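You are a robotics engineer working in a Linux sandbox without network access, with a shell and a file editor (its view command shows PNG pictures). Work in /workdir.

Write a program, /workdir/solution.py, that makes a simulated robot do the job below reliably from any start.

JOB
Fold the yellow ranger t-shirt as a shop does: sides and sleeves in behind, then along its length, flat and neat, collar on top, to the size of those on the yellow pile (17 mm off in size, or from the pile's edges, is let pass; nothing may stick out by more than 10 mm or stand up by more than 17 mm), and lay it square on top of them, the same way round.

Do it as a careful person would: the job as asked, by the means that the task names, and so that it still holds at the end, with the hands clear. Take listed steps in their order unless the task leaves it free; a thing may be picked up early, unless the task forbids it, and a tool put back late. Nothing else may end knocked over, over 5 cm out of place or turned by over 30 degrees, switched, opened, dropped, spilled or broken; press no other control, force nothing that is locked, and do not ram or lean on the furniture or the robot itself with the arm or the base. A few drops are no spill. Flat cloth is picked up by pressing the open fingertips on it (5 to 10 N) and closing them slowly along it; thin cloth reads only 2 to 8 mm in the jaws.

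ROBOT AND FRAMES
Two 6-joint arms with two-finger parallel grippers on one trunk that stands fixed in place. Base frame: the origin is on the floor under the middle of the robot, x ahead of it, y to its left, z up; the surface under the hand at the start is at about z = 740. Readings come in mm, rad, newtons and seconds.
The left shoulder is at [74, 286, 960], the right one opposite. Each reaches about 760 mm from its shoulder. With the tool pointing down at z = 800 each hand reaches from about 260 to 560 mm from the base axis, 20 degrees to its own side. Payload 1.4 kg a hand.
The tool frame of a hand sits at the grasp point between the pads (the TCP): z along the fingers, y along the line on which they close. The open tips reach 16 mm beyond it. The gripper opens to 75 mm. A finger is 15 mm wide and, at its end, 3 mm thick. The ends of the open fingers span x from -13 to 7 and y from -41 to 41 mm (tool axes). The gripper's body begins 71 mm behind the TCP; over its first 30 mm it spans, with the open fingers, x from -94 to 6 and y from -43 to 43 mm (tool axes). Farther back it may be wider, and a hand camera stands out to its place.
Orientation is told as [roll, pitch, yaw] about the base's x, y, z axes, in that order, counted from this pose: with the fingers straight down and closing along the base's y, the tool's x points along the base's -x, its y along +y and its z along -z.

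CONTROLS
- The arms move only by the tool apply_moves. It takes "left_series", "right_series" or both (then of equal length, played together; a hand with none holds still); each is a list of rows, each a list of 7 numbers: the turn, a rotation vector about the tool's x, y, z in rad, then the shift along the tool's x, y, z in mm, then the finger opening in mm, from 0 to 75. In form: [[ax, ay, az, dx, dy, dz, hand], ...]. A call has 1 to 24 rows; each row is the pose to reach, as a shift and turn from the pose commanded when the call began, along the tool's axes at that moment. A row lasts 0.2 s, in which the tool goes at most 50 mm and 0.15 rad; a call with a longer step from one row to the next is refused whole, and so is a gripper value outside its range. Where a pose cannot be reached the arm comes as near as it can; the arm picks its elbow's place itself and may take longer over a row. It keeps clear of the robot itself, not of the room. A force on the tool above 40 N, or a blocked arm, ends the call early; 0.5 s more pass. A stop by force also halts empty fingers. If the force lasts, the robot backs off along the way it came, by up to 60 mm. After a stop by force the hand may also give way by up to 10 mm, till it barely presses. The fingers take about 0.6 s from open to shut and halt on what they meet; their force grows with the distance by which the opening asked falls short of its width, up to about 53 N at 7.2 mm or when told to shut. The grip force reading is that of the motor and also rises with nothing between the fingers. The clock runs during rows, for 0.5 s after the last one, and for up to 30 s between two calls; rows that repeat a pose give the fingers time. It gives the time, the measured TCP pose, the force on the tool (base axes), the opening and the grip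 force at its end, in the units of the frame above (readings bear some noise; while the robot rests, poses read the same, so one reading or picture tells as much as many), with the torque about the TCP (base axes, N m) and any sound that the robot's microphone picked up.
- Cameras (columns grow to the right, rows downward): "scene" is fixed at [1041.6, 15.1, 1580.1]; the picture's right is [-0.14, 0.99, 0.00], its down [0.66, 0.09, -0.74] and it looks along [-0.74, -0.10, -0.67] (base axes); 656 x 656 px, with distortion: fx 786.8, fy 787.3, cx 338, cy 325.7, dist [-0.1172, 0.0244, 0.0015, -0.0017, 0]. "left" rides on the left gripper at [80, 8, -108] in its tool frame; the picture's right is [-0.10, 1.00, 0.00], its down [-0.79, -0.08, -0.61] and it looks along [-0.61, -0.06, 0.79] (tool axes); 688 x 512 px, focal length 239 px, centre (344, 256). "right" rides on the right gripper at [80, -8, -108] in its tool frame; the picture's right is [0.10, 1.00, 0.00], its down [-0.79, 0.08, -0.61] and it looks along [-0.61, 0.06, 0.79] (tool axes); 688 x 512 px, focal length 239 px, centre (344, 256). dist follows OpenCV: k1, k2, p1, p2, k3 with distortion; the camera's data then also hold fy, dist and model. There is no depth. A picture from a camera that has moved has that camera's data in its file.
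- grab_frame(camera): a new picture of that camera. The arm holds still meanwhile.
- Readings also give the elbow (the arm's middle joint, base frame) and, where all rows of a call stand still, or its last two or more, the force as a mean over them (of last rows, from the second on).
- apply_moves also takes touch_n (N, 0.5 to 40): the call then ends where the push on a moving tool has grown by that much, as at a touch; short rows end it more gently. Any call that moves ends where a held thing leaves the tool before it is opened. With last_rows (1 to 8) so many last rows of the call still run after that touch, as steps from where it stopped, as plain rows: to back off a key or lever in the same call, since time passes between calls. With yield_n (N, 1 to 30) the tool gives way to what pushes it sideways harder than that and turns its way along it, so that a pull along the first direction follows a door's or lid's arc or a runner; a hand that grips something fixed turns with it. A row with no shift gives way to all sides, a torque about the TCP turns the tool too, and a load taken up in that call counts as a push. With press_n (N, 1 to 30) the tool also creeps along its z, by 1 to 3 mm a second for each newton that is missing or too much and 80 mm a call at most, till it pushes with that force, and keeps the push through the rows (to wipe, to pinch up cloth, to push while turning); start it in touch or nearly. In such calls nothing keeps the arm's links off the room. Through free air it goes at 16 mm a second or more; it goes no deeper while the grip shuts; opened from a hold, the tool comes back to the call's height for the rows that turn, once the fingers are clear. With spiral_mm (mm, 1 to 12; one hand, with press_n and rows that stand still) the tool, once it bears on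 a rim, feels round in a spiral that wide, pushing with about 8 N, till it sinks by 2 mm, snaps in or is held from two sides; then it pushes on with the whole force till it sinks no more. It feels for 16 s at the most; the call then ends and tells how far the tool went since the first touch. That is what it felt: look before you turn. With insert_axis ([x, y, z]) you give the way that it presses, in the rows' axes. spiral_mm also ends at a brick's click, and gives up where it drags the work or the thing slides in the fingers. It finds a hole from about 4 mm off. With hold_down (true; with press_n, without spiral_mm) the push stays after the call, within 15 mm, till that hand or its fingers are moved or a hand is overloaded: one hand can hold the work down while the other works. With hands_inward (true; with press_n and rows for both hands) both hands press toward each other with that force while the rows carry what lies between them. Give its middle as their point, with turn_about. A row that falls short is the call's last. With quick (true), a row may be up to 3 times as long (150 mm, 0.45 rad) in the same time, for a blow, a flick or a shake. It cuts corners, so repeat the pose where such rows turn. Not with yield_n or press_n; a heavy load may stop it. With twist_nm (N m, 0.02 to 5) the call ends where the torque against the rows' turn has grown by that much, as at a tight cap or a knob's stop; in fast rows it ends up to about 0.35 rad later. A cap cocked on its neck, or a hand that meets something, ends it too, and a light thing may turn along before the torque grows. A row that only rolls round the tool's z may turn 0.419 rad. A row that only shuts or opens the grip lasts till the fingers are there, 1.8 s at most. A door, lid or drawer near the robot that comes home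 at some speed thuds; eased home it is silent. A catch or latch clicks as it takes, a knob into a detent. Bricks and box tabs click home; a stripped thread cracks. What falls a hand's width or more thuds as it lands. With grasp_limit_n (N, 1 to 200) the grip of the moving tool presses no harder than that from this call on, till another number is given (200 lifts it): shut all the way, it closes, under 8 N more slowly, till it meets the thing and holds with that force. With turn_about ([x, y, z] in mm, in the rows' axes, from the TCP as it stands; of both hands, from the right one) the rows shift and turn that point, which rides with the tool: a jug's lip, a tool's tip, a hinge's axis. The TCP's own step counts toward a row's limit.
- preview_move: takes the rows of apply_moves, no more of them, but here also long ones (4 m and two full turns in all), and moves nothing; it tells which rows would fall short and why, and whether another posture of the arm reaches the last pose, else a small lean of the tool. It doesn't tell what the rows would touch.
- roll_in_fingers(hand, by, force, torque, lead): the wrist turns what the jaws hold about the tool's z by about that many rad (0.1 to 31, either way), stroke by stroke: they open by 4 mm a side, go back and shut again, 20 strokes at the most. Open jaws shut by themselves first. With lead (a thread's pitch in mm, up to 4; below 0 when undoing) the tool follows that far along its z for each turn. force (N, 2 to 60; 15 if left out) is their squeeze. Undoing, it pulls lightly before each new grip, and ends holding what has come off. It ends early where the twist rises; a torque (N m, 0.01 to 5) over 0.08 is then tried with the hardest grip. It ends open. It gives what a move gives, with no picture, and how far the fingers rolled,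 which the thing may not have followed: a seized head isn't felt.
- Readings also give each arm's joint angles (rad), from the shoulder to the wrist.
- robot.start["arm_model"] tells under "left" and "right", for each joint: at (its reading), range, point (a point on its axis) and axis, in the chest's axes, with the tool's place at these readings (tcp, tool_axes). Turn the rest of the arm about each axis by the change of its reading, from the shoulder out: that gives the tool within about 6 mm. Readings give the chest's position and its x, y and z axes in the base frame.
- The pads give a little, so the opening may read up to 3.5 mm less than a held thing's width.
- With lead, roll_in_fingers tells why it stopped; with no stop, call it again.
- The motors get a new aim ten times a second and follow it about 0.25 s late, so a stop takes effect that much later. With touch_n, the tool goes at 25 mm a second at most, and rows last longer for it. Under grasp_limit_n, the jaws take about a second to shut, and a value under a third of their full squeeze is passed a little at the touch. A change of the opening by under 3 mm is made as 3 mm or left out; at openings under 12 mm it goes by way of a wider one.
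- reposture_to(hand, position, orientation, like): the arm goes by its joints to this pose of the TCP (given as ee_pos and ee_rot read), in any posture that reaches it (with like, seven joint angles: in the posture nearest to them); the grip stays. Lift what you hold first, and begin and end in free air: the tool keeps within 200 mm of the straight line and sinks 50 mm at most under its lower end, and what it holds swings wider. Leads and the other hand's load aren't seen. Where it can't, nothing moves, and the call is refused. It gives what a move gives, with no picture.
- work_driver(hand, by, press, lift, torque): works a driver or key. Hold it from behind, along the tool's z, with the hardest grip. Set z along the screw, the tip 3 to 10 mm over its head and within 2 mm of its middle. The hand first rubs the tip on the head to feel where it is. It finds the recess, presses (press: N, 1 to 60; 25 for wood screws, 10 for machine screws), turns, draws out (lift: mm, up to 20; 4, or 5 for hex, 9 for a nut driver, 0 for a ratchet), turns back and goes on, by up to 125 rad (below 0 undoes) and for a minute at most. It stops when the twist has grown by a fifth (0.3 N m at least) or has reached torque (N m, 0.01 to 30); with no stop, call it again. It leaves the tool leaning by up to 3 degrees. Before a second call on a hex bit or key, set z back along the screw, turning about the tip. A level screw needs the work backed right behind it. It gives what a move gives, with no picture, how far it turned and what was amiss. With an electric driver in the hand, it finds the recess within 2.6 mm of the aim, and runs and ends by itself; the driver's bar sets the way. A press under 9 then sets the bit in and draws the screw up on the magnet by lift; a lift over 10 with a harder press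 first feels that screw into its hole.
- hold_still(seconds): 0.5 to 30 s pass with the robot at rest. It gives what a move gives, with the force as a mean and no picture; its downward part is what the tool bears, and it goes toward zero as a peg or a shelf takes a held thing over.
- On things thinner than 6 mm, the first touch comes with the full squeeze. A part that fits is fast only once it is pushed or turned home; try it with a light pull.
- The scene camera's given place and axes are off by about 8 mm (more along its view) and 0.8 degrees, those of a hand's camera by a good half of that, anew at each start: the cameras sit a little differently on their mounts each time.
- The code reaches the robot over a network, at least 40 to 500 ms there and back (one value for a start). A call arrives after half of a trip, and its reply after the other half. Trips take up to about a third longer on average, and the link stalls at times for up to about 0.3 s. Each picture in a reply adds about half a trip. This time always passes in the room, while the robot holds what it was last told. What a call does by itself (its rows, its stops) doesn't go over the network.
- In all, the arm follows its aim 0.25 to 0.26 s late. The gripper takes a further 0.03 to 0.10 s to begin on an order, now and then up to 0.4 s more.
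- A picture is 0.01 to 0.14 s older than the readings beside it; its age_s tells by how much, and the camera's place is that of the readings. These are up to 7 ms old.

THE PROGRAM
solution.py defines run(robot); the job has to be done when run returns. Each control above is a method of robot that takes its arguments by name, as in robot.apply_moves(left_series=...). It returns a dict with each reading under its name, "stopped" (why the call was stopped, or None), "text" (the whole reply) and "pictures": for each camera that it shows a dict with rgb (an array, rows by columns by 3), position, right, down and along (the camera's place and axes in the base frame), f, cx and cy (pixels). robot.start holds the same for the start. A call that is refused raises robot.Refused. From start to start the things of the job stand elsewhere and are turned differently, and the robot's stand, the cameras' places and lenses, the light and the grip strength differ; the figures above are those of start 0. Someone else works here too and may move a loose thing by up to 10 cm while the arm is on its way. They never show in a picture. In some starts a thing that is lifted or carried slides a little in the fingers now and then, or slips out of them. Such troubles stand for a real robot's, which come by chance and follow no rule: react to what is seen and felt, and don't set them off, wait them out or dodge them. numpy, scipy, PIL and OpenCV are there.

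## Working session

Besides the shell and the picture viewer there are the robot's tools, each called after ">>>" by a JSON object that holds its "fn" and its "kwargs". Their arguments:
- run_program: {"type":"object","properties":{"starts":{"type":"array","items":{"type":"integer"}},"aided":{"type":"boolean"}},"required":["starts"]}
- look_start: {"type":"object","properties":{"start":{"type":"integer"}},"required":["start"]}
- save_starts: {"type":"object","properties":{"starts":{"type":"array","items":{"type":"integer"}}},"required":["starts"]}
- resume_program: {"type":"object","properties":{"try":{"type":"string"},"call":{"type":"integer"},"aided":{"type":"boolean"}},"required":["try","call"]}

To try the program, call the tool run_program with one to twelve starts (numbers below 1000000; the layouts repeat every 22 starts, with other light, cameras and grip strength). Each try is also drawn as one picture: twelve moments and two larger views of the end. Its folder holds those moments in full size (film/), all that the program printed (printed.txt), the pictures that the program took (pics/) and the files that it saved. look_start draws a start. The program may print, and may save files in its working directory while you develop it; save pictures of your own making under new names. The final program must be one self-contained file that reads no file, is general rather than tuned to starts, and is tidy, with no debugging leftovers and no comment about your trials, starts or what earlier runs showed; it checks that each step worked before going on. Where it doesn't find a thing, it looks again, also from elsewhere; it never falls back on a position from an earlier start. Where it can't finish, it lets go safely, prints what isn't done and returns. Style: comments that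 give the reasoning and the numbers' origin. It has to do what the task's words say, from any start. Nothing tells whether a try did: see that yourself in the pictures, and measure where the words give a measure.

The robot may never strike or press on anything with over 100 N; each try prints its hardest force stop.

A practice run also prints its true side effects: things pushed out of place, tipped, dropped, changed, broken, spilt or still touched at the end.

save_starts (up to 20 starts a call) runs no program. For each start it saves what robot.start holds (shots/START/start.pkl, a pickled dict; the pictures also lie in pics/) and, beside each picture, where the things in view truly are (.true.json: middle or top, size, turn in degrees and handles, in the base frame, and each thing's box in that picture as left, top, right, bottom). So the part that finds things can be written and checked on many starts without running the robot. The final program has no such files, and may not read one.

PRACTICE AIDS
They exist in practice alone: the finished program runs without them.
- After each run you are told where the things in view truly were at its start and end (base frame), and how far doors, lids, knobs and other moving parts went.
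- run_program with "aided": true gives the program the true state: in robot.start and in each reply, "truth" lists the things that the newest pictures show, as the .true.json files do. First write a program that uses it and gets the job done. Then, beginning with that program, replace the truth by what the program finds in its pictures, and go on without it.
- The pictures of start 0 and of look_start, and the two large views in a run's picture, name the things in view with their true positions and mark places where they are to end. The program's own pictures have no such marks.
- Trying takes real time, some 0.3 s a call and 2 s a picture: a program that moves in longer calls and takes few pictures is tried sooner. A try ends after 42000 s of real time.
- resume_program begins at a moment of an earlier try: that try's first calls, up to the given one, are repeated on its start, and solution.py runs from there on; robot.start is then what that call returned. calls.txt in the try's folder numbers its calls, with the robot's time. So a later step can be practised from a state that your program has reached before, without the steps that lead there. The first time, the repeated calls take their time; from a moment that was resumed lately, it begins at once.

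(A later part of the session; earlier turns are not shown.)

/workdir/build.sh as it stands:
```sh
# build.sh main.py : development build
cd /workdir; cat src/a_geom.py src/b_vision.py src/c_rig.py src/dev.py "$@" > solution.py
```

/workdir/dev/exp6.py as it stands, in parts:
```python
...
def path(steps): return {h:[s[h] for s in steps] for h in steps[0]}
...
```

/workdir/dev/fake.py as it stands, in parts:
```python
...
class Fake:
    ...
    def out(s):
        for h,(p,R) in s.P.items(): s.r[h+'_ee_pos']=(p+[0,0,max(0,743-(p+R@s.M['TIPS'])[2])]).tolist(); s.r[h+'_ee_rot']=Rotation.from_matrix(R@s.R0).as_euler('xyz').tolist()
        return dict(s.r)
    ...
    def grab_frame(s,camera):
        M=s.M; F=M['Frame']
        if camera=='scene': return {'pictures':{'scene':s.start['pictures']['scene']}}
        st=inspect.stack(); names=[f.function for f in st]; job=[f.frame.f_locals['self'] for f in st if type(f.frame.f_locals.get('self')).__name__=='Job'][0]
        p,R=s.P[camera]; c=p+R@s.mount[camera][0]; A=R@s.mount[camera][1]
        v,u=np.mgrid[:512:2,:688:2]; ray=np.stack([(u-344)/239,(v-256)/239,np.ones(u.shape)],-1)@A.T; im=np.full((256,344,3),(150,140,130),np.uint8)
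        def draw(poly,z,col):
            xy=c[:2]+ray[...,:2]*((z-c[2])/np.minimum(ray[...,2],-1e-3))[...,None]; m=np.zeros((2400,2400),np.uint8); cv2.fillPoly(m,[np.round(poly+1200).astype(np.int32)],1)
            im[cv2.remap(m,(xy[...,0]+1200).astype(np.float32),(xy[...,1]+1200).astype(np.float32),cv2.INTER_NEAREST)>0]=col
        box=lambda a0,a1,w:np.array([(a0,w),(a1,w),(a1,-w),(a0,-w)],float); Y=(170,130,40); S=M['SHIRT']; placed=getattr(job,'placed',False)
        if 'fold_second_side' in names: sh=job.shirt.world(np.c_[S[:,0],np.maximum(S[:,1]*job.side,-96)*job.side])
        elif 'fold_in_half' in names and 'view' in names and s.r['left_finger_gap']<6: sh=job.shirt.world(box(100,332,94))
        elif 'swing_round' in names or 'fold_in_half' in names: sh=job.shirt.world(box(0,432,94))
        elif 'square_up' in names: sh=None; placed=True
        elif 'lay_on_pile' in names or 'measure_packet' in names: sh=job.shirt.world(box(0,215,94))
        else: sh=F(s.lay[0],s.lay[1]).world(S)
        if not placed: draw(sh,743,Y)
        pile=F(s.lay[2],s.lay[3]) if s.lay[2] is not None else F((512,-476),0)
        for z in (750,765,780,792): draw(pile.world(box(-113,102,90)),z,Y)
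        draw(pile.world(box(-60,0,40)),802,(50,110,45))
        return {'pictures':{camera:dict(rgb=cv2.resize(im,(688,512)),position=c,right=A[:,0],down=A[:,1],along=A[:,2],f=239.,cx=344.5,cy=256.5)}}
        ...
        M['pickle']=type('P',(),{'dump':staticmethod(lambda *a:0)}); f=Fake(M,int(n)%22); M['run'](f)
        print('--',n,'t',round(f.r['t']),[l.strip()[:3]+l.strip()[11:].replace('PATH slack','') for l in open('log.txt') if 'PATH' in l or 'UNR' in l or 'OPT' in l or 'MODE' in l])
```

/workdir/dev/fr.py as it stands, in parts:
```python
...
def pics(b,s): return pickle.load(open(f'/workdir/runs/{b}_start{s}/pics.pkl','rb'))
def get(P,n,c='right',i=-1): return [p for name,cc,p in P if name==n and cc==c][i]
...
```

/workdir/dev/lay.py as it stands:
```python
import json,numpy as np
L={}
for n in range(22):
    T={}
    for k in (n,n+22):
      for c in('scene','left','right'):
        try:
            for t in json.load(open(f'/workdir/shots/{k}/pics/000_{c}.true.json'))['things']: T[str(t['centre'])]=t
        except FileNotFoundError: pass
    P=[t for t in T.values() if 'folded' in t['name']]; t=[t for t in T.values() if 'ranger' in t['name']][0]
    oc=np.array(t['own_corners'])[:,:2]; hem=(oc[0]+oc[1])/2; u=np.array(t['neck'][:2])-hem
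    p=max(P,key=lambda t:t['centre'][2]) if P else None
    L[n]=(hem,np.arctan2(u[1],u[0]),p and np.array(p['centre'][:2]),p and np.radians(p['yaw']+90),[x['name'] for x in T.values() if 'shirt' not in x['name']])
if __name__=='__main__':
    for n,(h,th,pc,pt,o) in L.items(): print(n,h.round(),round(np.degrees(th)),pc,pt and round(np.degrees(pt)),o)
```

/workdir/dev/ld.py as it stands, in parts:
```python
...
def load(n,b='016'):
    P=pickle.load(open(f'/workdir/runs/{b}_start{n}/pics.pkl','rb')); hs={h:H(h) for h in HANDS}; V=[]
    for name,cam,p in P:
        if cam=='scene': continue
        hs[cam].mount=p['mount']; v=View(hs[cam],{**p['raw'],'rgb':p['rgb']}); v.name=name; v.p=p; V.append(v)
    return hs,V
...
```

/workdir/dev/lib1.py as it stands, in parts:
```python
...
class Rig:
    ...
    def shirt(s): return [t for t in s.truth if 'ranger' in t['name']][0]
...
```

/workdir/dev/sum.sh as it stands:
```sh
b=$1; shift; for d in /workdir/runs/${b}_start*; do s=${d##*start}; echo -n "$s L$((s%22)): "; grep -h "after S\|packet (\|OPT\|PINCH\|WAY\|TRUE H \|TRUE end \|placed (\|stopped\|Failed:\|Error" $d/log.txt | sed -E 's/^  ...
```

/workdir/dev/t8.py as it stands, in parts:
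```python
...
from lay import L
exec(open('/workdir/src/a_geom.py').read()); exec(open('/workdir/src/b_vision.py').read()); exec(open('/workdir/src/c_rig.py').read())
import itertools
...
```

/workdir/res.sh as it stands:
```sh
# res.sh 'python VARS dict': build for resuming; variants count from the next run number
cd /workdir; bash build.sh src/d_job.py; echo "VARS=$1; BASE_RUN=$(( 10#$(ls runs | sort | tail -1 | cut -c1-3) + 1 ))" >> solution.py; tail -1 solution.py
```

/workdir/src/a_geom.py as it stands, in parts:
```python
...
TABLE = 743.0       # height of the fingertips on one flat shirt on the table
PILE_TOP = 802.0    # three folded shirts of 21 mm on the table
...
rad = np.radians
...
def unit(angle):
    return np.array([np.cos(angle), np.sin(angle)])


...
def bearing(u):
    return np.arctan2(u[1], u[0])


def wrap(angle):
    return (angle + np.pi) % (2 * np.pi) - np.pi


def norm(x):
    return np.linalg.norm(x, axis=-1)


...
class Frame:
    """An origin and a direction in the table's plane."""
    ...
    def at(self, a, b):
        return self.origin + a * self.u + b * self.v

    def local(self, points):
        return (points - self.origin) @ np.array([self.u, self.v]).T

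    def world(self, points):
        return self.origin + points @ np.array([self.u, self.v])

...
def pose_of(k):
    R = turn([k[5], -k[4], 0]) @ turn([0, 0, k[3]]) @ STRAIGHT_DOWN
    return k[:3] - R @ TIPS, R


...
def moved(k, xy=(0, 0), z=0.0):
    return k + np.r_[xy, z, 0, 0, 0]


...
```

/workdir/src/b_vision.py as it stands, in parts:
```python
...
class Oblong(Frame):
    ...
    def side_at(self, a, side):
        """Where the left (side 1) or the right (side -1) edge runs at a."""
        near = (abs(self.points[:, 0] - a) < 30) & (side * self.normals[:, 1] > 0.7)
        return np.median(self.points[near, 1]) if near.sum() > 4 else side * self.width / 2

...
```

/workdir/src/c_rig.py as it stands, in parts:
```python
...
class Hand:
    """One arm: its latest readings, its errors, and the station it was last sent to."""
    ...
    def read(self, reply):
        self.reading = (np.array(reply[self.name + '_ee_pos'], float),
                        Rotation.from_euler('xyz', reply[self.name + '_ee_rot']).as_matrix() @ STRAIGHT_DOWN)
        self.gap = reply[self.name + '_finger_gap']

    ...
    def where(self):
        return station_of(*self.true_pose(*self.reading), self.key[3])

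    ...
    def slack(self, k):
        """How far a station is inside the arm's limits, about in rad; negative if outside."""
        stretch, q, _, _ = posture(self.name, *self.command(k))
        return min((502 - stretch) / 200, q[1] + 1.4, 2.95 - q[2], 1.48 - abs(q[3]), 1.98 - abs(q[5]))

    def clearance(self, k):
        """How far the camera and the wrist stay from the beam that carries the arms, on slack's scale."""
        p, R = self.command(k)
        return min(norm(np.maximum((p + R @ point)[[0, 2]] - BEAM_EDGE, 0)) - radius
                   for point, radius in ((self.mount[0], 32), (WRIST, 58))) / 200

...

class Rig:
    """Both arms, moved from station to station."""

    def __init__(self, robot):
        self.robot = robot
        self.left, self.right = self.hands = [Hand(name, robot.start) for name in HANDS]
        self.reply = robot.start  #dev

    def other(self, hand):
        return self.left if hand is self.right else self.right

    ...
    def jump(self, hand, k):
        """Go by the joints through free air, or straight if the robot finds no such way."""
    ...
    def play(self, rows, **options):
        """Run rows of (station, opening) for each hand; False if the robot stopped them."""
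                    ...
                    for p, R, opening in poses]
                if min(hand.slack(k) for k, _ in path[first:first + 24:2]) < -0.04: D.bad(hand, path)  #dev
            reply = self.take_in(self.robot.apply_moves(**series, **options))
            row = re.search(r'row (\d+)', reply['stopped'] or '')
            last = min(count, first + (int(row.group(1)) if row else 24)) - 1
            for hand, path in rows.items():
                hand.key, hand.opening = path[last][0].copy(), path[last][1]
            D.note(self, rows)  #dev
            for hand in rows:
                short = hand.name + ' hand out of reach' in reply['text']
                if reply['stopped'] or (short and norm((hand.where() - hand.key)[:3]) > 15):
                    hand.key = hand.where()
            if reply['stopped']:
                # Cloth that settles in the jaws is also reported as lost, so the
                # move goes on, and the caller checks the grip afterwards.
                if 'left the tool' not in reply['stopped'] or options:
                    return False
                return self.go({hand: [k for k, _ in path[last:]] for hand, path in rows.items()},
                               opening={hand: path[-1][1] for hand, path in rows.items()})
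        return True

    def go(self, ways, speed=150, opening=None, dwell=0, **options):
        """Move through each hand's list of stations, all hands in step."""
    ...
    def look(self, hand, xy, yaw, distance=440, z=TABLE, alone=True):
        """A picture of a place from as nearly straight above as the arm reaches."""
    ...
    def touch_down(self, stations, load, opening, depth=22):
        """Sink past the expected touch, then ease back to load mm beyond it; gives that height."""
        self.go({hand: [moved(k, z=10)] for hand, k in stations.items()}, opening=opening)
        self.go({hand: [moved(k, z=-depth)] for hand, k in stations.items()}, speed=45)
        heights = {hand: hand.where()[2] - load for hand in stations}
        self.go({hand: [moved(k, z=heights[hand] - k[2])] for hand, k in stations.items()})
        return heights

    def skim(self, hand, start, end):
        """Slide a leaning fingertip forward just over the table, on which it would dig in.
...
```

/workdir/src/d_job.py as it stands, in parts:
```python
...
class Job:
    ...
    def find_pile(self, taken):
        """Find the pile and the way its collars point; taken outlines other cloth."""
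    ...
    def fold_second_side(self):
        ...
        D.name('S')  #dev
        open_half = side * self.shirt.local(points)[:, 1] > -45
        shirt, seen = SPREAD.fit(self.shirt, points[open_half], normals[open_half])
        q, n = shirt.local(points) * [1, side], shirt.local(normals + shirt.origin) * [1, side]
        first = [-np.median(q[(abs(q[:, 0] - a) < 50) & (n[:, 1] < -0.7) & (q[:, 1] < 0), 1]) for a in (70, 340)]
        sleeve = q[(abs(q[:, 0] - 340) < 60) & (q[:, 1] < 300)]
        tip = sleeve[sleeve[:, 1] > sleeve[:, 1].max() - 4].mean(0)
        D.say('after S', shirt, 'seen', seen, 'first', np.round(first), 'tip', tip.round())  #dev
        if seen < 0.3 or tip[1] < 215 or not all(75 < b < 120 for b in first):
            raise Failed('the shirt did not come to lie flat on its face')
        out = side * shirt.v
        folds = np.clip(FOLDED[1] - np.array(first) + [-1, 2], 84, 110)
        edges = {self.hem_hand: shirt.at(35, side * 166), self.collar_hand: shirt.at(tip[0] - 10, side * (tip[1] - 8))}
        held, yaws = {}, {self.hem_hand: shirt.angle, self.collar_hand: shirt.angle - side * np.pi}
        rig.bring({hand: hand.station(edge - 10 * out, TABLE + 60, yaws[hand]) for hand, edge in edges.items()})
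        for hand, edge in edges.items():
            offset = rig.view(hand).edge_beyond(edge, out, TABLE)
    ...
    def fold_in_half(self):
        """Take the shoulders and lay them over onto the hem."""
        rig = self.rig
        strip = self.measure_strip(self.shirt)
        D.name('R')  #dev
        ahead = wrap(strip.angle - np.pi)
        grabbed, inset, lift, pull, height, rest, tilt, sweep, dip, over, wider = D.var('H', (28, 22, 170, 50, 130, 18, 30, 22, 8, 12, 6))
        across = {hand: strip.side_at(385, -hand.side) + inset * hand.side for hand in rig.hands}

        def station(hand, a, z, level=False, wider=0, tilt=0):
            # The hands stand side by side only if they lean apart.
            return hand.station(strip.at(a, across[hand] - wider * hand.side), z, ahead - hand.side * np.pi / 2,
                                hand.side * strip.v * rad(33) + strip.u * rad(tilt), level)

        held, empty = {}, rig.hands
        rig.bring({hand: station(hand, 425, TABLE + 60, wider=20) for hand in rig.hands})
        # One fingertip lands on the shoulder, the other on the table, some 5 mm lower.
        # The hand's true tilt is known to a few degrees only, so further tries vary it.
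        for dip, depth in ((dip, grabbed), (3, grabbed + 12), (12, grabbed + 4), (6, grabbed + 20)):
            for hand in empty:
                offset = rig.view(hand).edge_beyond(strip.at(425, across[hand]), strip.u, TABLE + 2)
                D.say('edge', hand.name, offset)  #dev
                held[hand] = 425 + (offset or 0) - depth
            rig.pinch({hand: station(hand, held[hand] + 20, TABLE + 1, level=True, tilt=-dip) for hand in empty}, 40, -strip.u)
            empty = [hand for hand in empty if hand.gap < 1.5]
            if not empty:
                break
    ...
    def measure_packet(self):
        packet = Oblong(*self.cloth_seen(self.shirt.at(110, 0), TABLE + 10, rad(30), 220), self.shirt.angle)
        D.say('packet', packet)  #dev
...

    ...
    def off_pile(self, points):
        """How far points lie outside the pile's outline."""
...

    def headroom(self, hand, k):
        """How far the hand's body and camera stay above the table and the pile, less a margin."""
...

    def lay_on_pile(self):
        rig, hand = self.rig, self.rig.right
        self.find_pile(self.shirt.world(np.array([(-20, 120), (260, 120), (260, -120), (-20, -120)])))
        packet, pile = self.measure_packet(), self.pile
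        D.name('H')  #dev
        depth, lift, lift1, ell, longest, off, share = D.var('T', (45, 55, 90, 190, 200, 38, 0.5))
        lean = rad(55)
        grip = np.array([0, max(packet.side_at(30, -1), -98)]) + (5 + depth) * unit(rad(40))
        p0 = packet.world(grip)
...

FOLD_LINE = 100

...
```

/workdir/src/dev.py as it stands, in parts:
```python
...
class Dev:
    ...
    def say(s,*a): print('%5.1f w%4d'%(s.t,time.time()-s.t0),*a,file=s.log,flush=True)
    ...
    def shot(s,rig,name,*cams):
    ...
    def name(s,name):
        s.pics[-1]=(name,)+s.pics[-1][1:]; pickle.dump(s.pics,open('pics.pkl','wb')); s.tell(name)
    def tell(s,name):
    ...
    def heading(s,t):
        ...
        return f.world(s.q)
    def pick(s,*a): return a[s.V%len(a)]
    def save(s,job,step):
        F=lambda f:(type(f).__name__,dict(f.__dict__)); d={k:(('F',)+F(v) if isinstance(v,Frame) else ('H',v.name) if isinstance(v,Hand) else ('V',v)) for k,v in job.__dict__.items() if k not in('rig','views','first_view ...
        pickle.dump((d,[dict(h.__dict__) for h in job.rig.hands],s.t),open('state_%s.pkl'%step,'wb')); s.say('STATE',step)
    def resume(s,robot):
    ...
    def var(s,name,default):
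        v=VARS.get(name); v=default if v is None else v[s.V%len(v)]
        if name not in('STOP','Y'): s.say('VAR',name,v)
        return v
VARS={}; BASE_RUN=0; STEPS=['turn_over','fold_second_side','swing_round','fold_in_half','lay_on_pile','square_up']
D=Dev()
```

```bash
cd /workdir; cat > dev/reach2.py <<'E'
import sys,pickle; sys.path.insert(0,'/workdir/dev')
from lay import L
G={}; exec(''.join(open('/workdir/src/%s.py'%f).read() for f in('a_geom','b_vision','c_rig')),G); globals().update({k:v for k,v in G.items() if not k.startswith('__')})
st=pickle.load(open('/workdir/shots/0/start.pkl','rb')); hand=Hand('right',st)
def jaws(xy,z,d,roll,opening,lean,flip=0):
    k=np.r_[xy,z,d-np.pi/2+roll+flip*np.pi,unit(d)*lean]; y=pose_of(k)[1][:,1]; k[:3]+=y*np.sign(y[2])*opening/2; return k
for n,(_,_,pc,pt,_) in L.items():
    if pc is None: continue
    pile=Frame(pc-111*unit(pt),pt); out=[]
    for short,g in (((35,25),(38,-62)),((0,0),(38,-62)),((40,15),(38,-25))):
        pk=Frame(pile.at(*short),pt); ok={}
        for lean in (55,48,40):
            ok[lean]=[]
            for inward in range(-20,91,10):
                i=rad(inward); depth=min(g[0]/max(np.cos(i),1e-3),(93+g[1])/max(np.sin(i),1e-3)); 
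                if depth>60: continue
                best=-9
                for roll in (0,15,-15):
                    ks=[jaws(pk.world(np.array(g)-s*unit(i)),z,pt+i,rad(roll),60,rad(lean)) for s,z in((depth+20,800),(depth+20,850),(0,805))]
                    best=max(best,min(min(hand.slack(k),hand.clearance(k)) for k in ks))
                if best>0: ok[lean].append(inward)
        out.append(' '.join('%d:%s'%(l,'%d..%d'%(v[0],v[-1]) if v else '-') for l,v in ok.items()).ljust(36))
    print(n,pc.astype(int),round(np.degrees(pt)),'|'.join(out))
E
python dev/reach2.py
```

```text
0 [ 354 -588] -30 55:-20..60 48:-20..60 40:-20..70    |55:-20..50 48:-20..60 40:-20..70    |55:-20..50 48:-20..50 40:-20..50    
1 [ 363 -487] 29 55:-20..10 48:-20..20 40:-20..20    |55:-20..0 48:-20..10 40:-20..10     |55:-20..10 48:-20..20 40:-20..30    
2 [ 347 -488] -25 55:10..70 48:0..80 40:-20..90       |55:0..60 48:0..70 40:-10..80        |55:10..50 48:10..50 40:-20..50      
3 [ 442 -307] 18 55:-20..50 48:-20..60 40:-20..70    |55:-20..50 48:-20..60 40:-20..60    |55:-10..50 48:-20..50 40:-20..50    
4 [ 298 -412] -2 55:-10..50 48:-10..70 40:-10..80    |55:-10..40 48:-20..60 40:-20..70    |55:0..50 48:0..50 40:-10..50        
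5 [ 331 -508] 15 55:-20..20 48:-20..20 40:-20..30    |55:-20..10 48:-20..20 40:-20..20    |55:-20..20 48:-20..30 40:-20..40    
6 [ 380 -442] -23 55:10..80 48:10..80 40:-20..90      |55:10..70 48:10..80 40:0..90        |55:20..50 48:10..50 40:-20..50      
7 [ 412 -484] -12 55:-20..60 48:-20..60 40:-20..70    |55:-10..50 48:-20..60 40:-20..70    |55:-10..50 48:-20..50 40:-20..50    
8 [ 352 -470] 5 55:-20..40 48:-20..40 40:-20..50    |55:-20..30 48:-20..40 40:-20..50    |55:-20..40 48:-20..50 40:-20..50    
10 [ 392 -473] -15 55:0..60 48:-20..70 40:-20..80      |55:-10..60 48:-10..60 40:-20..70    |55:0..50 48:-10..50 40:-20..50      
11 [ 376 -345] -11 55:20..80 48:20..90 40:10..90       |55:20..80 48:20..90 40:10..90       |55:30..50 48:20..50 40:10..50       
12 [ 441 -367] -5 55:0..70 48:-20..80 40:-20..80      |55:0..70 48:0..70 40:-20..80        |55:10..50 48:-20..50 40:-20..50     
13 [ 450 -385] -1 55:-10..60 48:-20..70 40:-20..70    |55:-10..60 48:-20..60 40:-20..70    |55:-10..50 48:-20..50 40:-20..50    
14 [ 400 -286] 6 55:10..70 48:10..80 40:-10..90      |55:10..70 48:10..80 40:0..90        |55:20..50 48:10..50 40:-10..50      
15 [ 389 -618] 19 55:-20..0 48:-20..0 40:-20..0       |55:-20..-10 48:-20..-10 40:-20..0   |55:-20..0 48:-20..10 40:-20..10     
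16 [ 401 -419] -6 55:0..60 48:-10..70 40:-20..80      |55:0..60 48:-10..60 40:-20..70      |55:0..50 48:-10..50 40:-20..50      
17 [ 420 -480] 13 55:-20..30 48:-20..30 40:-20..40    |55:-20..20 48:-20..30 40:-20..30    |55:-20..30 48:-20..40 40:-20..40    
18 [ 343 -402] 11 55:-20..40 48:-20..50 40:-20..70    |55:-20..30 48:-20..40 40:-20..60    |55:-10..50 48:-10..50 40:-20..50    
19 [ 500 -491] -32 55:-20..80 48:-20..80 40:-20..90    |55:-20..80 48:-20..80 40:-20..90    |55:-20..50 48:-20..50 40:-20..50    
20 [ 494 -552] -13 55:-20..50 48:-20..50 40:-20..50    |55:-20..40 48:-20..50 40:-20..50    |55:-20..50 48:-20..50 40:-20..50    
21 [ 362 -335] -9 55:20..80 48:20..90 40:10..90       |55:20..80 48:10..90 40:10..90       |55:30..50 48:20..50 40:20..50       
```

```bash
cd /workdir; ls runs | cut -c1-3 | uniq -c | tr '\n' ' '; ls runs/024_start3653 runs/024_start3653/film; cat src/hybrid.py | sed -n 1,96p | cut -c1-200 | grep -n -i "mode\|side\|corner\|scoop\|nose" | head -30
```

```text
      1 002       1 004       4 005       1 006      11 007       1 008      10 009      10 010      10 011       8 012       4 013      12 014      12 015      12 016       1 017      12 018       6 019      12 020       1 021       1 022       1 023      12 024       1 025      12 026 runs/024_start3653:
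calls.txt
film
film.png
log.txt
pics
pics.pkl
printed.txt
solution.py
state_fold_in_half.pkl
state_fold_second_side.pkl
state_lay_on_pile.pkl
state_square_up.pkl
state_swing_round.pkl
state_turn_over.pkl

runs/024_start3653/film:
00_0s.png
01_16s.png
02_28s.png
03_51s.png
04_64s.png
05_80s.png
06_92s.png
07_111s.png
08_124s.png
09_148s.png
10_170s.png
11_196s.png
36:        if 'fold_second_side' in names: sh=job.shirt.world(np.c_[S[:,0],np.maximum(S[:,1]*job.side,-96)*job.side])
90:                h.mount=f.mount[h.name]; job.rig.jump(h,h.station((300,430*h.side),1010,rad(-30*h.side)))
92:            job.find_pile(job.shirt.world(SHIRT)); job.turn_over(); job.fold_second_side(); job.swing_round(); job.fold_in_half(); job.lay_on_pile()
```

```bash
cd /workdir; python - <<'E'
import sys; sys.path.insert(0,'dev')
from fr import *
p=get(pics('024',3653),'end')
for t in p['truth']: print(t)
E
for b in 010 011 012 013 014 015 016 017 018 019 020; do echo "$b: $(grep -h 'MODE\|VAR T\|mode' runs/${b}_*/log.txt 2>/dev/null | sed -E 's/^ *[0-9.]+ w *[0-9]+ //' | cut -c1-60 | sort | uniq | head -6 | tr '\n' ';')"; done
```

```text
{'name': 'yellow ranger t-shirt', 'centre': [336.0, -482.0, 812.0], 'corners': [[324.0, -618.0, 809.0], [476.0, -487.0, 819.0], [359.0, -348.0, 800.0], [198.0, -469.0, 803.0]], 'top_z': 832.0, 'own_corners': [[380.0, -384.0, 812.0], [435.0, -449.0, 812.0], [342.0, -472.0, 807.0], [382.0, -510.0, 819.0]], 'lies_open': 0.29, 'neck': [421.0, -411.0, 805.0]}
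{'name': 'folded yellow t-shirt', 'centre': [363.0, -487.0, 792.0], 'size': [189.0, 229.0, 21.0], 'yaw': -61.0, 'tilt': 0, 'foot_top_z': [782.0, 802.0]}
{'name': 'folded yellow t-shirt', 'centre': [372.0, -488.0, 771.0], 'size': [189.0, 229.0, 21.0], 'yaw': -60.0, 'tilt': 0, 'foot_top_z': [758.0, 783.0]}
{'name': 'folded yellow t-shirt', 'centre': [365.0, -487.0, 750.0], 'size': [189.0, 229.0, 21.0], 'yaw': -62.0, 'tilt': 0, 'foot_top_z': [738.0, 762.0]}
010: 
011: 
012: 
013: 
014: 
015: strip mode hang;strip mode n45;strip mode n90;strip mode side;strip mode third;
016: 
017: 
018: MODE kite 45 0;MODE kite 60 0;
019: MODE kite 45 0;MODE kite 60 0;MODE nose 40 0;
020: MODE kite 45 0;MODE kite 60 0;MODE nose 40 0;MODE trail 45 60;MODE trail 60 100;
```

```bash
cd /workdir; cp src/d_job.py src/d_job_026.py; python - <<'E'
s=open('src/d_job.py').read()
i=s.index("    def lay_on_pile(self):"); j=s.index("FOLD_LINE = 100")
new='''    def choose_hitch(self, packet, ground, goal, places):
        """The hitch that the arm reaches at the start and at the goal; places gives (cost, place) to choose from."""
        hand, options = self.rig.right, []
        for (cost, place), inward, roll, lean in product(places, rad(np.arange(-20, 81, 10)), rad([0, 15]), rad([45, 35, 25])):
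            hitch = Hitch(packet, place, inward, roll, lean)
            if hitch.depth > 62:
                continue
            start, away = packet.world(hitch.outside(24)), goal.world(hitch.outside(28))
            ks = [hitch.jaws(start, ground + z, packet.angle, 60, SCOOP_LEAN) for z in (-10, 60)] + [
                hitch.jaws(goal.world(place), PILE_TOP + 12, goal.angle), hitch.jaws(away, PILE_TOP + 15, goal.angle, 38)]
            ease = min(self.headroom(hand, moved(ks[0], z=10)) / 200, *(min(hand.slack(k), hand.clearance(k)) for k in ks))
            options.append((cost - 10 * min(ease, 0) + 0.3 * (abs(inward - hitch.off - 0.05) + roll) - 0.5 * lean, ease, hitch))
        _, ease, hitch = min(options, key=lambda option: option[0])
        D.say('OPT', hitch.place.round(), np.degrees([hitch.off, hitch.inward, hitch.roll, hitch.lean]).round(), round(ease, 2))  #dev
        return hitch

    def scoop(self, hitch, packet, ground, room=24):
        """Slide the lower finger under the packet's edge, from room mm before it, and shut the jaws on all layers."""
        rig, hand = self.rig, self.rig.right
        start, end = packet.world(hitch.outside(room)), packet.world(hitch.place)

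        def at(xy, z, opening=60):
            return hand.within_reach(hitch.jaws(xy, z, packet.angle, opening, SCOOP_LEAN))

        rig.jump(hand, at(start, ground + 60))
        z = rig.touch_down({hand: at(start, ground)}, load=0, opening=60, depth=12 if ground == TABLE else 9)[hand] - at(start, 0)[2]
        D.say('TOUCH', round(z - ground, 1))  #dev
        rig.skim(hand, at(start, z + 2), at(end, z + 2))
        rig.play({hand: [(at(end, z - 3 + (60 - width) * 0.1, width), width) for width in (50, 40, 30, 18, 0, 0)]})
        D.say('PINCH right T op 60 gap', hand.gap)  #dev
        D.shot(rig, 'under', 'right'); D.say('TIP', hand.where()[:3].round(), 'plan', end.round())  #dev

    def towing(self, hitch, pivot, trail, lift):
        """The station that holds the packet taut, with its pivot there and in the direction trail from the hand."""
        hand = self.rig.right
        gap = self.off_pile(pivot - unit(trail) * (hitch.length - 25))
        z = max(PILE_TOP + lift - 0.7 * max(gap - 30, 0), TABLE + 40)
        ground = PILE_TOP - min(0.7 * self.off_pile(pivot), 60)
        reach = hitch.length - D.K * (z - ground - 15)
        k = hand.within_reach(hitch.jaws(pivot - unit(trail) * reach, z, trail - hitch.off, lean=None if gap < 30 else rad(45)))
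        return moved(k, z=max(0, -self.headroom(hand, k)))

    def swing(self, hitch, pivot, start, end, lift):
        return [self.towing(hitch, pivot, trail, lift) for trail in np.linspace(start, end, 2 + int(abs(end - start) / 0.2))[1:]]

    def lay_down(self, hitch, goal):
        """Lower the held edge onto the pile, open the jaws and draw the lower finger out."""
        rig, hand = self.rig, self.rig.right
        k, end = hand.key, goal.world(hitch.place)
        D.shot(rig, 'up', 'right')  #dev
        rig.go({hand: [hand.within_reach(hitch.jaws(k[:2] + (end - k[:2]) * s, k[2] + (PILE_TOP + 12 - k[2]) * z, goal.angle))
                       for s, z in ((0.55, 0.4), (0.9, 0.75), (1, 1))]}, speed=100)
        D.shot(rig, 'down', 'right'); D.say('TIP', hand.where()[:3].round(), 'plan', end.round(), 'gap', hand.gap)  #dev
        k, inward = hand.key, unit(goal.angle + hitch.inward)
        up = pose_of(k)[1][:, 1]
        wide = moved(k, 14 * up[:2], 14 * up[2])
        rig.play({hand: [(moved(k, 6 * up[:2], 6 * up[2]), 22), (wide, 38), (wide, 38)]})
        rig.go({hand: [hand.station(wide[:2] - inward * (hitch.depth + back), wide[2] + z, wide[3], wide[4:] * share)
                       for back, z, share in ((20 - hitch.depth, 0, 1), (10, 3, 1), (28, 10, 1), (30, 50, .7), (15, 100, .4))]},
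               speed=120)

    def lay_on_pile(self):
        rig, hand = self.rig, self.rig.right
        self.find_pile(self.shirt.world(np.array([(-20, 120), (260, 120), (260, -120), (-20, -120)])))
        packet, pile = self.measure_packet(), self.pile
        D.name('H')  #dev
        farthest, lift, lift1, longest, share, short = D.var('T', (38, 55, 68, 120, 0.4, 42))
        self.goal = goal = Frame(pile.at((pile.length - packet.length) / 2, 0), pile.angle)
        direct = bearing(packet.middle - pile.middle)
        places = [np.array([a, max(packet.side_at(a, -1), -98) + (32 if a < 50 else 38)]) for a in (38, 55, 70, 85, 100) if a <= farthest]
        hitch = self.choose_hitch(packet, TABLE, Frame(goal.at(25, 30), goal.angle),
                                  [(abs(bearing(FRICTION_MIDDLE - place) + pile.angle - direct), place) for place in places])
        goal = Frame(goal.world(short * unit(hitch.off - rad(8))), goal.angle)
        self.scoop(hitch, packet, TABLE)
        start, end, final = packet.world(hitch.pivot), goal.world(hitch.pivot), goal.angle + hitch.off
        bend = end + 25 * unit(final)
        entry = final + share * (bearing(start - bend) - final)
        s = np.linspace(0, 1, 13)[:, None]
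        for lead in range(longest, 19, -20):
            corner = bend + unit(entry) * min(lead, 0.55 * norm(start - bend))
            route = (1 - s)**2 * start + 2 * s * (1 - s) * corner + s**2 * bend
            trails = bearing(((1 - s) * (start - corner) + s * (corner - bend)).T)
            path = self.swing(hitch, start, packet.angle + hitch.off, trails[0], lift)
            path += [self.towing(hitch, pivot, trail, np.interp(norm(pivot - bend), (0, 100), (lift1, lift))) for pivot, trail in zip(route[1:], trails[1:])]
            path += self.swing(hitch, bend, entry, final, lift1) + [self.towing(hitch, end, final, lift1)]
            if min(map(hand.slack, path)) > -0.02 and max(norm(k[4:]) for k in path) < rad(55):
                break
        D.say('WAY', lead, 'turn', np.degrees([trails[0] - packet.angle - hitch.off, entry - trails[0], final - entry]).round(), 'lean', round(np.degrees(max(norm(k[4:]) for k in path))))
        path = [hand.within_reach(hitch.jaws(packet.world(hitch.place), TABLE + 25, packet.angle, 0, SCOOP_LEAN))] + path
        n = len(path) - len(route) + 1 - int(abs(final - entry) / 0.2) - 2
        rig.go({hand: path[:n + 8]}, speed=120); D.shot(rig, 'probe', 'right')
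        rig.go({hand: path[n + 8:]}, speed=120)
        self.lay_down(hitch, goal)
        self.packet, self.expected = packet, goal

    def measure_placed(self, name):
        pile, z, hand = self.pile, PILE_TOP + 14, self.rig.right
        middle = (pile.middle + self.expected.at(108, 0)) / 2
        self.rig.look(hand, middle, pile.angle + rad(75), 370, z); D.name(name + 'b')
        self.rig.look(hand, middle, pile.angle, 420, z); D.name(name)
        D.pics[-1][2].update(pile=dict(pile.__dict__), packet=dict(self.packet.__dict__), expected=dict(self.expected.__dict__)); D.name(name)
        placed = D.placed(self.packet, pile, self.expected)
        D.say('placed', name, 'nose', self.goal.local(placed.origin).round(), 'turn', np.degrees(placed.angle - pile.angle).round(1), 'size', round(placed.length), round(placed.width), 'exp', self.goal.local(self.expected.origin).round())
        return placed

    def trim(self):
        rig, hand = self.rig, self.rig.right
        packet = self.measure_placed('one')
        self.pile = pile = D.moved_pile(self.pile)
        goal = self.goal = Frame(pile.at((pile.length - self.packet.length) / 2, 0), pile.angle)
        lift, = D.var('U', (62,))
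        right = -packet.width / 2
        places = [np.array([38., b]) for b in (20, 0, -20, -40, right + 32)] + [np.array([a, right + 38]) for a in (55, 70, 85, 100, 120)]
        want = bearing(packet.at(135, 10) - goal.at(135, 10))
        hitch = self.choose_hitch(packet, PILE_TOP, goal, [(abs(bearing(FRICTION_MIDDLE - place) + packet.angle - want), place) for place in places])
        start, end = packet.world(hitch.pivot), goal.world(hitch.pivot)
        first, final = packet.angle + hitch.off, goal.angle + hitch.off
        trail = first + np.clip(wrap(bearing(start - end) - first), -0.45, 0.45)
        end = start - unit(trail) * max((start - end) @ unit(trail), 0)
        room = next((r for r in range(22, 8, -2) if self.off_pile(packet.world(hitch.outside(r + 8))) == 0), 10)
        D.say('WAY2', round(norm(start - end)), 'turn', np.degrees([trail - first, final - trail]).round(), 'room', room)
        self.scoop(hitch, packet, PILE_TOP, room)
        rig.go({hand: [hand.within_reach(hitch.jaws(packet.world(hitch.place), PILE_TOP + 25, packet.angle, 0, SCOOP_LEAN))]
                + self.swing(hitch, start, first, trail, lift) + [self.towing(hitch, end, trail, lift)] + self.swing(hitch, end, trail, final, lift)}, speed=100)
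        self.expected = Frame(end - (goal.world(hitch.pivot) - goal.origin), goal.angle)
        self.lay_down(hitch, self.expected)

    def square_up(self):
        rig, hand, pile = self.rig, self.rig.right, self.pile
        placed = self.measure_placed('two')
        spots = [(a, -78) for a in (150, 85, 25)] + [(a, 78) for a in (25, 85, 150)]
        stations = [moved(hand.station(placed.at(a, b), PILE_TOP + 62, pile.angle), z=-60) for a, b in spots]
        rig.jump(hand, moved(stations[0], z=60))
        rig.go({hand: [moved(k, z=z) for k in stations for z in (50, 20, -4, 20, 50)]}, opening=14, speed=120)
        self.measure_placed('end')


FRICTION_MIDDLE = np.array([122.0, -3])
SCOOP_LEAN = rad(55)


class Hitch:
    """A grip on all layers at the packet's edge, by which it is towed like a trailer."""

    def __init__(self, packet, place, inward, roll, lean):
        self.place, self.inward, self.roll, self.lean = place, inward, roll, lean
        arm = FRICTION_MIDDLE - place
        self.off, self.length = bearing(arm), 62 + norm(arm) / 2
        self.pivot = place + self.length * unit(self.off)
        self.depth = min(place[0] / np.cos(inward), (place[1] - packet.side_at(place[0], -1)) / max(np.sin(inward), 1e-3))

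    def outside(self, room):
        return self.place - (self.depth + room) * unit(self.inward)

    def jaws(self, xy, z, heading, opening=0, lean=None):
        """The station with the lower fingertip at xy, z, for a packet with that heading."""
        k = np.r_[xy, z, heading + self.inward - np.pi / 2 + self.roll, unit(heading + self.inward) * (lean or self.lean)]
        k[:3] += pose_of(k)[1][:, 1] * opening / 2
        return k


'''
s=s[:i]+new+s[j:]
s=s.replace("(28, 22, 170, 50, 130, 18, 30, 22, 8, 12, 6)","(34, 22, 170, 50, 130, 18, 30, 22, 4, 12, 6)").replace("((dip, grabbed), (3, grabbed + 12), (12, grabbed + 4), (6, grabbed + 20))","((dip, grabbed), (2, 42), (10, 36), (5, 48))").replace("75 < b < 120","65 < b < 120")
open('src/d_job.py','w').write(s)

s=open('src/c_rig.py').read()
s=s.replace('''

class Rig:''','''
    def within_reach(self, k):
        return self.station(k[:2], k[2], k[3], k[4:])


class Rig:''')
old=s[s.index("            for hand in rows:\n                short ="):s.index("        return True\n\n    def go")]
new='''            astray = [hand for hand in rows if reply['stopped'] or (
                hand.name + ' hand out of reach' in reply['text'] and norm((hand.where() - hand.key)[:3]) > 15)]
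            for hand in astray:
                hand.key = hand.where()
            # Cloth that settles in the jaws is also reported as lost, so then the
            # move goes on, and the caller checks the grip afterwards.
            if reply['stopped'] and ('left the tool' not in reply['stopped'] or options):
                return False
            if reply['stopped'] or (astray and last < count - 1):
                return self.go({hand: [k for k, _ in path[last + (not reply['stopped']):]] for hand, path in rows.items()},
                               opening={hand: path[-1][1] for hand, path in rows.items()}, **options)
'''
s=s.replace(old,new); open('src/c_rig.py','w').write(s)

s=open('src/dev.py').read()
s=s.replace("    def pick(s,*a)",'''    K=0.35
    def true_pile(s): return Frame(Frame(s.pile['centre'][:2],rad(s.pile['yaw']+90)).at(-111,0),rad(s.pile['yaw']+90))
    def true_packet(s,near):
        c=np.array(s.truth['corners'])[:,:2]; h=rad(s.heading(s.truth)); h=near+wrap(4*(h-near))/4; f=Frame((0,0),h); q=f.local(c); a=np.sort(q[:,0]); b=np.sort(q[:,1])
        return Frame(f.at(a[:2].mean(),b.mean()),h),a[2:].mean()-a[:2].mean(),b[2:].mean()-b[:2].mean()
    def moved_pile(s,pile):
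        if s.truth is None: return pile
        import copy; T=s.true_pile(); p=copy.copy(pile); Frame.__init__(p,pile.world(s.pile0.local(T.origin)),pile.angle+T.angle-s.pile0.angle); p.middle=p.at(p.length/2,0); s.pile0=T; return p
    def placed(s,packet,pile,expected):
        import copy; p=copy.copy(packet); f=expected
        if s.truth is not None:
            T=s.pile0; t,p.length,p.width=s.true_packet(T.angle); f=Frame(pile.world(T.local(t.origin)),pile.angle+t.angle-T.angle); N=s.true_pile()
            s.say('REL nose',N.local(t.origin).round(),'mid',(N.local(t.at(108,0))-[108,0]).round(),'turn',round(np.degrees(t.angle-N.angle),1),'top',s.truth['top_z'],'pile moved',(T.local(N.at(111,0))-[111,0]).round(),round(np.degrees(N.angle-T.angle)))
        Frame.__init__(p,f.origin,f.angle); p.middle=p.at(p.length/2,0); return p
    def pick(s,*a)''')
s=s.replace("        s.pics[-1]=(name,)+s.pics[-1][1:];","        if name=='H' and s.truth: s.pile0=s.true_pile()\n        s.pics[-1]=(name,)+s.pics[-1][1:];")
s=s.replace("'lay_on_pile','square_up']","'lay_on_pile','trim','square_up']").replace("not in('STOP','Y')","not in('STOP','Y','U')")
s=s.replace("[dict(h.__dict__) for h in job.rig.hands],s.t)","[dict(h.__dict__) for h in job.rig.hands],s.t)")
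open('src/dev.py','w').write(s)
s=open('dev/fake.py').read()
s=s.replace("elif 'square_up' in names:","elif 'square_up' in names or 'trim' in names:").replace("or 'MODE' in l]","or 'WAY' in l]")
open('dev/fake.py','w').write(s)
E
bash res.sh "{'T':[(100,42,55,120,0.4,42)]}"; ls shots | sort -n | tr '\n' ' ' | cut -c1-300; time timeout 550 python dev/fake.py 2200 2201 2202 2215 2214 2219 2>&1 | cut -c1-400
```

```text
VARS={'T':[(100,42,55,120,0.4,42)]}; BASE_RUN=27
0 1 2 3 4 5 6 7 8 9 10 11 12 13 14 15 16 17 18 19 20 21 22 23 24 25 26 27 28 29 30 31 32 33 34 35 36 37 38 39 
-- 2200 t 199 ['123 OPT [100. -55.] [67. 60.  0. 45.] 0.12', '137 WAY 120 turn [ 30. -37. -19.] lean 46', '156 OPT [ 85. -55.] [54. 60.  0. 45.] 0.02', '156 WAY2 42 turn [ 5. -5.] room 22']
-- 2201 t 196 ['124 OPT [ 70. -54.] [45. 50.  0. 25.] 0.01', '138 WAY 120 turn [37. -3. -1.] lean 45', '154 OPT [ 55. -54.] [37. 10.  0. 45.] 0.03', '154 WAY2 42 turn [-1.  1.] room 22']
-- 2202 t 197 ['123 OPT [100. -55.] [67. 70.  0. 45.] 0.12', '137 WAY 120 turn [ 21. -33. -17.] lean 45', '154 OPT [ 85. -55.] [54. 60.  0. 45.] 0.02', '154 WAY2 42 turn [ 5. -5.] room 22']
-- 2215 t 199 ['124 OPT [ 55. -54.] [37. 20. 15. 25.] -0.05', '138 WAY 120 turn [ 58. -23. -12.] lean 45', '157 OPT [ 38. -40.] [24.  0.  0. 45.] 0.07', '157 WAY2 42 turn [ 6. -6.] room 22']
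-- 2214 t 195 ['124 OPT [100. -54.] [67. 70. 15. 45.] 0.08', '138 WAY 120 turn [23. -9. -4.] lean 45', '153 OPT [ 85. -54.] [54. 60.  0. 45.] 0.34', '153 WAY2 42 turn [ 4. -4.] room 22']
-- 2219 t 201 ['38. r -0.1 s [ 696. -165.  782.] [-5. 36. -3.]', '125 OPT [100. -54.] [67. 70.  0. 45.] 0.12', '139 WAY 120 turn [ 41. -51. -27.] lean 52', '159 OPT [ 85. -54.] [54. 60.  0. 45.] 0.42', '159 WAY2 42 turn [ 5. -5.] room 22']
real	0m25.434s
user	0m29.004s
sys	0m0.550s
```

```bash
cd /workdir; sed -i 's/for a in (38, 55, 70, 85, 100) if a <= farthest/for a in (38, 55, 70, 90, 110) if a <= farthest/' src/d_job.py; bash res.sh "{'T':[(38,55,68,120,0.4,42),(70,50,62,120,0.4,42),(110,44,56,120,0.4,42)]}"; timeout 550 python dev/fake.py 4092 4099 4093 4111 4116 4134 4125 4129 4145 4142 4146 4136 2>&1 | cut -c1-300
```

```text
VARS={'T':[(38,55,68,120,0.4,42),(70,50,62,120,0.4,42),(110,44,56,120,0.4,42)]}; BASE_RUN=27
-- 4092 t 201 ['123 OPT [ 38. -60.] [34. 40.  0. 45.] -0.0', '137 WAY 120 turn [ 66. -59. -33.] lean 46', '158 OPT [ 38. -40.] [24. 30.  0. 45.] 0.02', '158 WAY2 42 turn [ 3. -3.] room 22']
-- 4099 t 200 ['124 OPT [ 38. -60.] [34. 40.  0. 45.] -0.0', '138 WAY 120 turn [ 75. -55. -28.] lean 46', '157 OPT [ 38. -40.] [24. 30.  0. 45.] 0.08', '157 WAY2 42 turn [ 3. -3.] room 22']
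-- 4093 t 197 ['124 OPT [ 38. -60.] [34. 40.  0. 25.] -0.0', '138 WAY 120 turn [ 54. -15.  -7.] lean 45', '155 OPT [ 38. -40.] [24. 10.  0. 45.] 0.03', '155 WAY2 42 turn [ 2. -2.] room 22']
-- 4111 t 203 ['38. r -0.1 s [ 696. -165.  782.] [-5. 36. -3.]', '125 OPT [ 38. -60.] [34. 40.  0. 45.] 0.12', '139 WAY 120 turn [ 74. -71. -39.] lean 53', '161 OPT [ 38. -40.] [24. 30.  0. 45.] 0.3', '161 WAY2 42 turn [ 3. -3.] room 22']
-- 4116 t 199 ['123 OPT [ 70. -55.] [45. 50.  0. 45.] 0.12', '137 WAY 120 turn [ 46. -49. -26.] lean 45', '157 OPT [ 55. -55.] [38. 40.  0. 45.] 0.02', '157 WAY2 42 turn [-1.  1.] room 22']
-- 4134 t 200 ['124 OPT [ 70. -54.] [45. 50.  0. 45.] 0.03', '138 WAY 120 turn [ 71. -53. -28.] lean 53', '158 OPT [ 55. -54.] [37. 40.  0. 45.] 0.22', '158 WAY2 42 turn [-1.  1.] room 22']
-- 4125 t 197 ['124 OPT [ 70. -54.] [45. 50.  0. 45.] 0.03', '138 WAY 120 turn [ 60. -46. -21.] lean 47', '155 OPT [ 55. -54.] [37. 40.  0. 45.] 0.02', '155 WAY2 42 turn [-1.  1.] room 22']
-- 4129 t 199 ['124 OPT [ 55. -54.] [37. 20. 15. 25.] -0.05', '138 WAY 120 turn [ 58. -23. -12.] lean 45', '157 OPT [ 38. -40.] [24.  0.  0. 45.] 0.07', '157 WAY2 42 turn [ 6. -6.] room 22']
-- 4145 t 198 ['125 OPT [110. -54.] [77. 40.  0. 45.] 0.1', '139 WAY 120 turn [ 23. -18.  -9.] lean 45', '156 OPT [100. -54.] [67. 40.  0. 45.] 0.06', '156 WAY2 42 turn [ 2. -2.] room 22']
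-- 4142 t 198 ['125 OPT [110. -54.] [77. 80.  0. 45.] 0.12', '139 WAY 120 turn [ 13. -27. -13.] lean 45', '155 OPT [100. -55.] [67. 70.  0. 45.] 0.14', '155 WAY2 42 turn [ 2. -2.] room 22']
-- 4146 t 198 ['125 OPT [110. -54.] [77. 70.  0. 45.] 0.1', '139 WAY 120 turn [ 11. -20. -10.] lean 45', '156 OPT [100. -54.] [67. 60.  0. 45.] 0.16', '156 WAY2 42 turn [ 2. -2.] room 22']
-- 4136 t 197 ['123 OPT [110. -55.] [77. 60.  0. 45.] 0.12', '137 WAY 120 turn [ 18. -29. -15.] lean 45', '155 OPT [100. -55.] [67. 60.  0. 45.] 0.03', '155 WAY2 42 turn [ 2. -2.] room 22']
```

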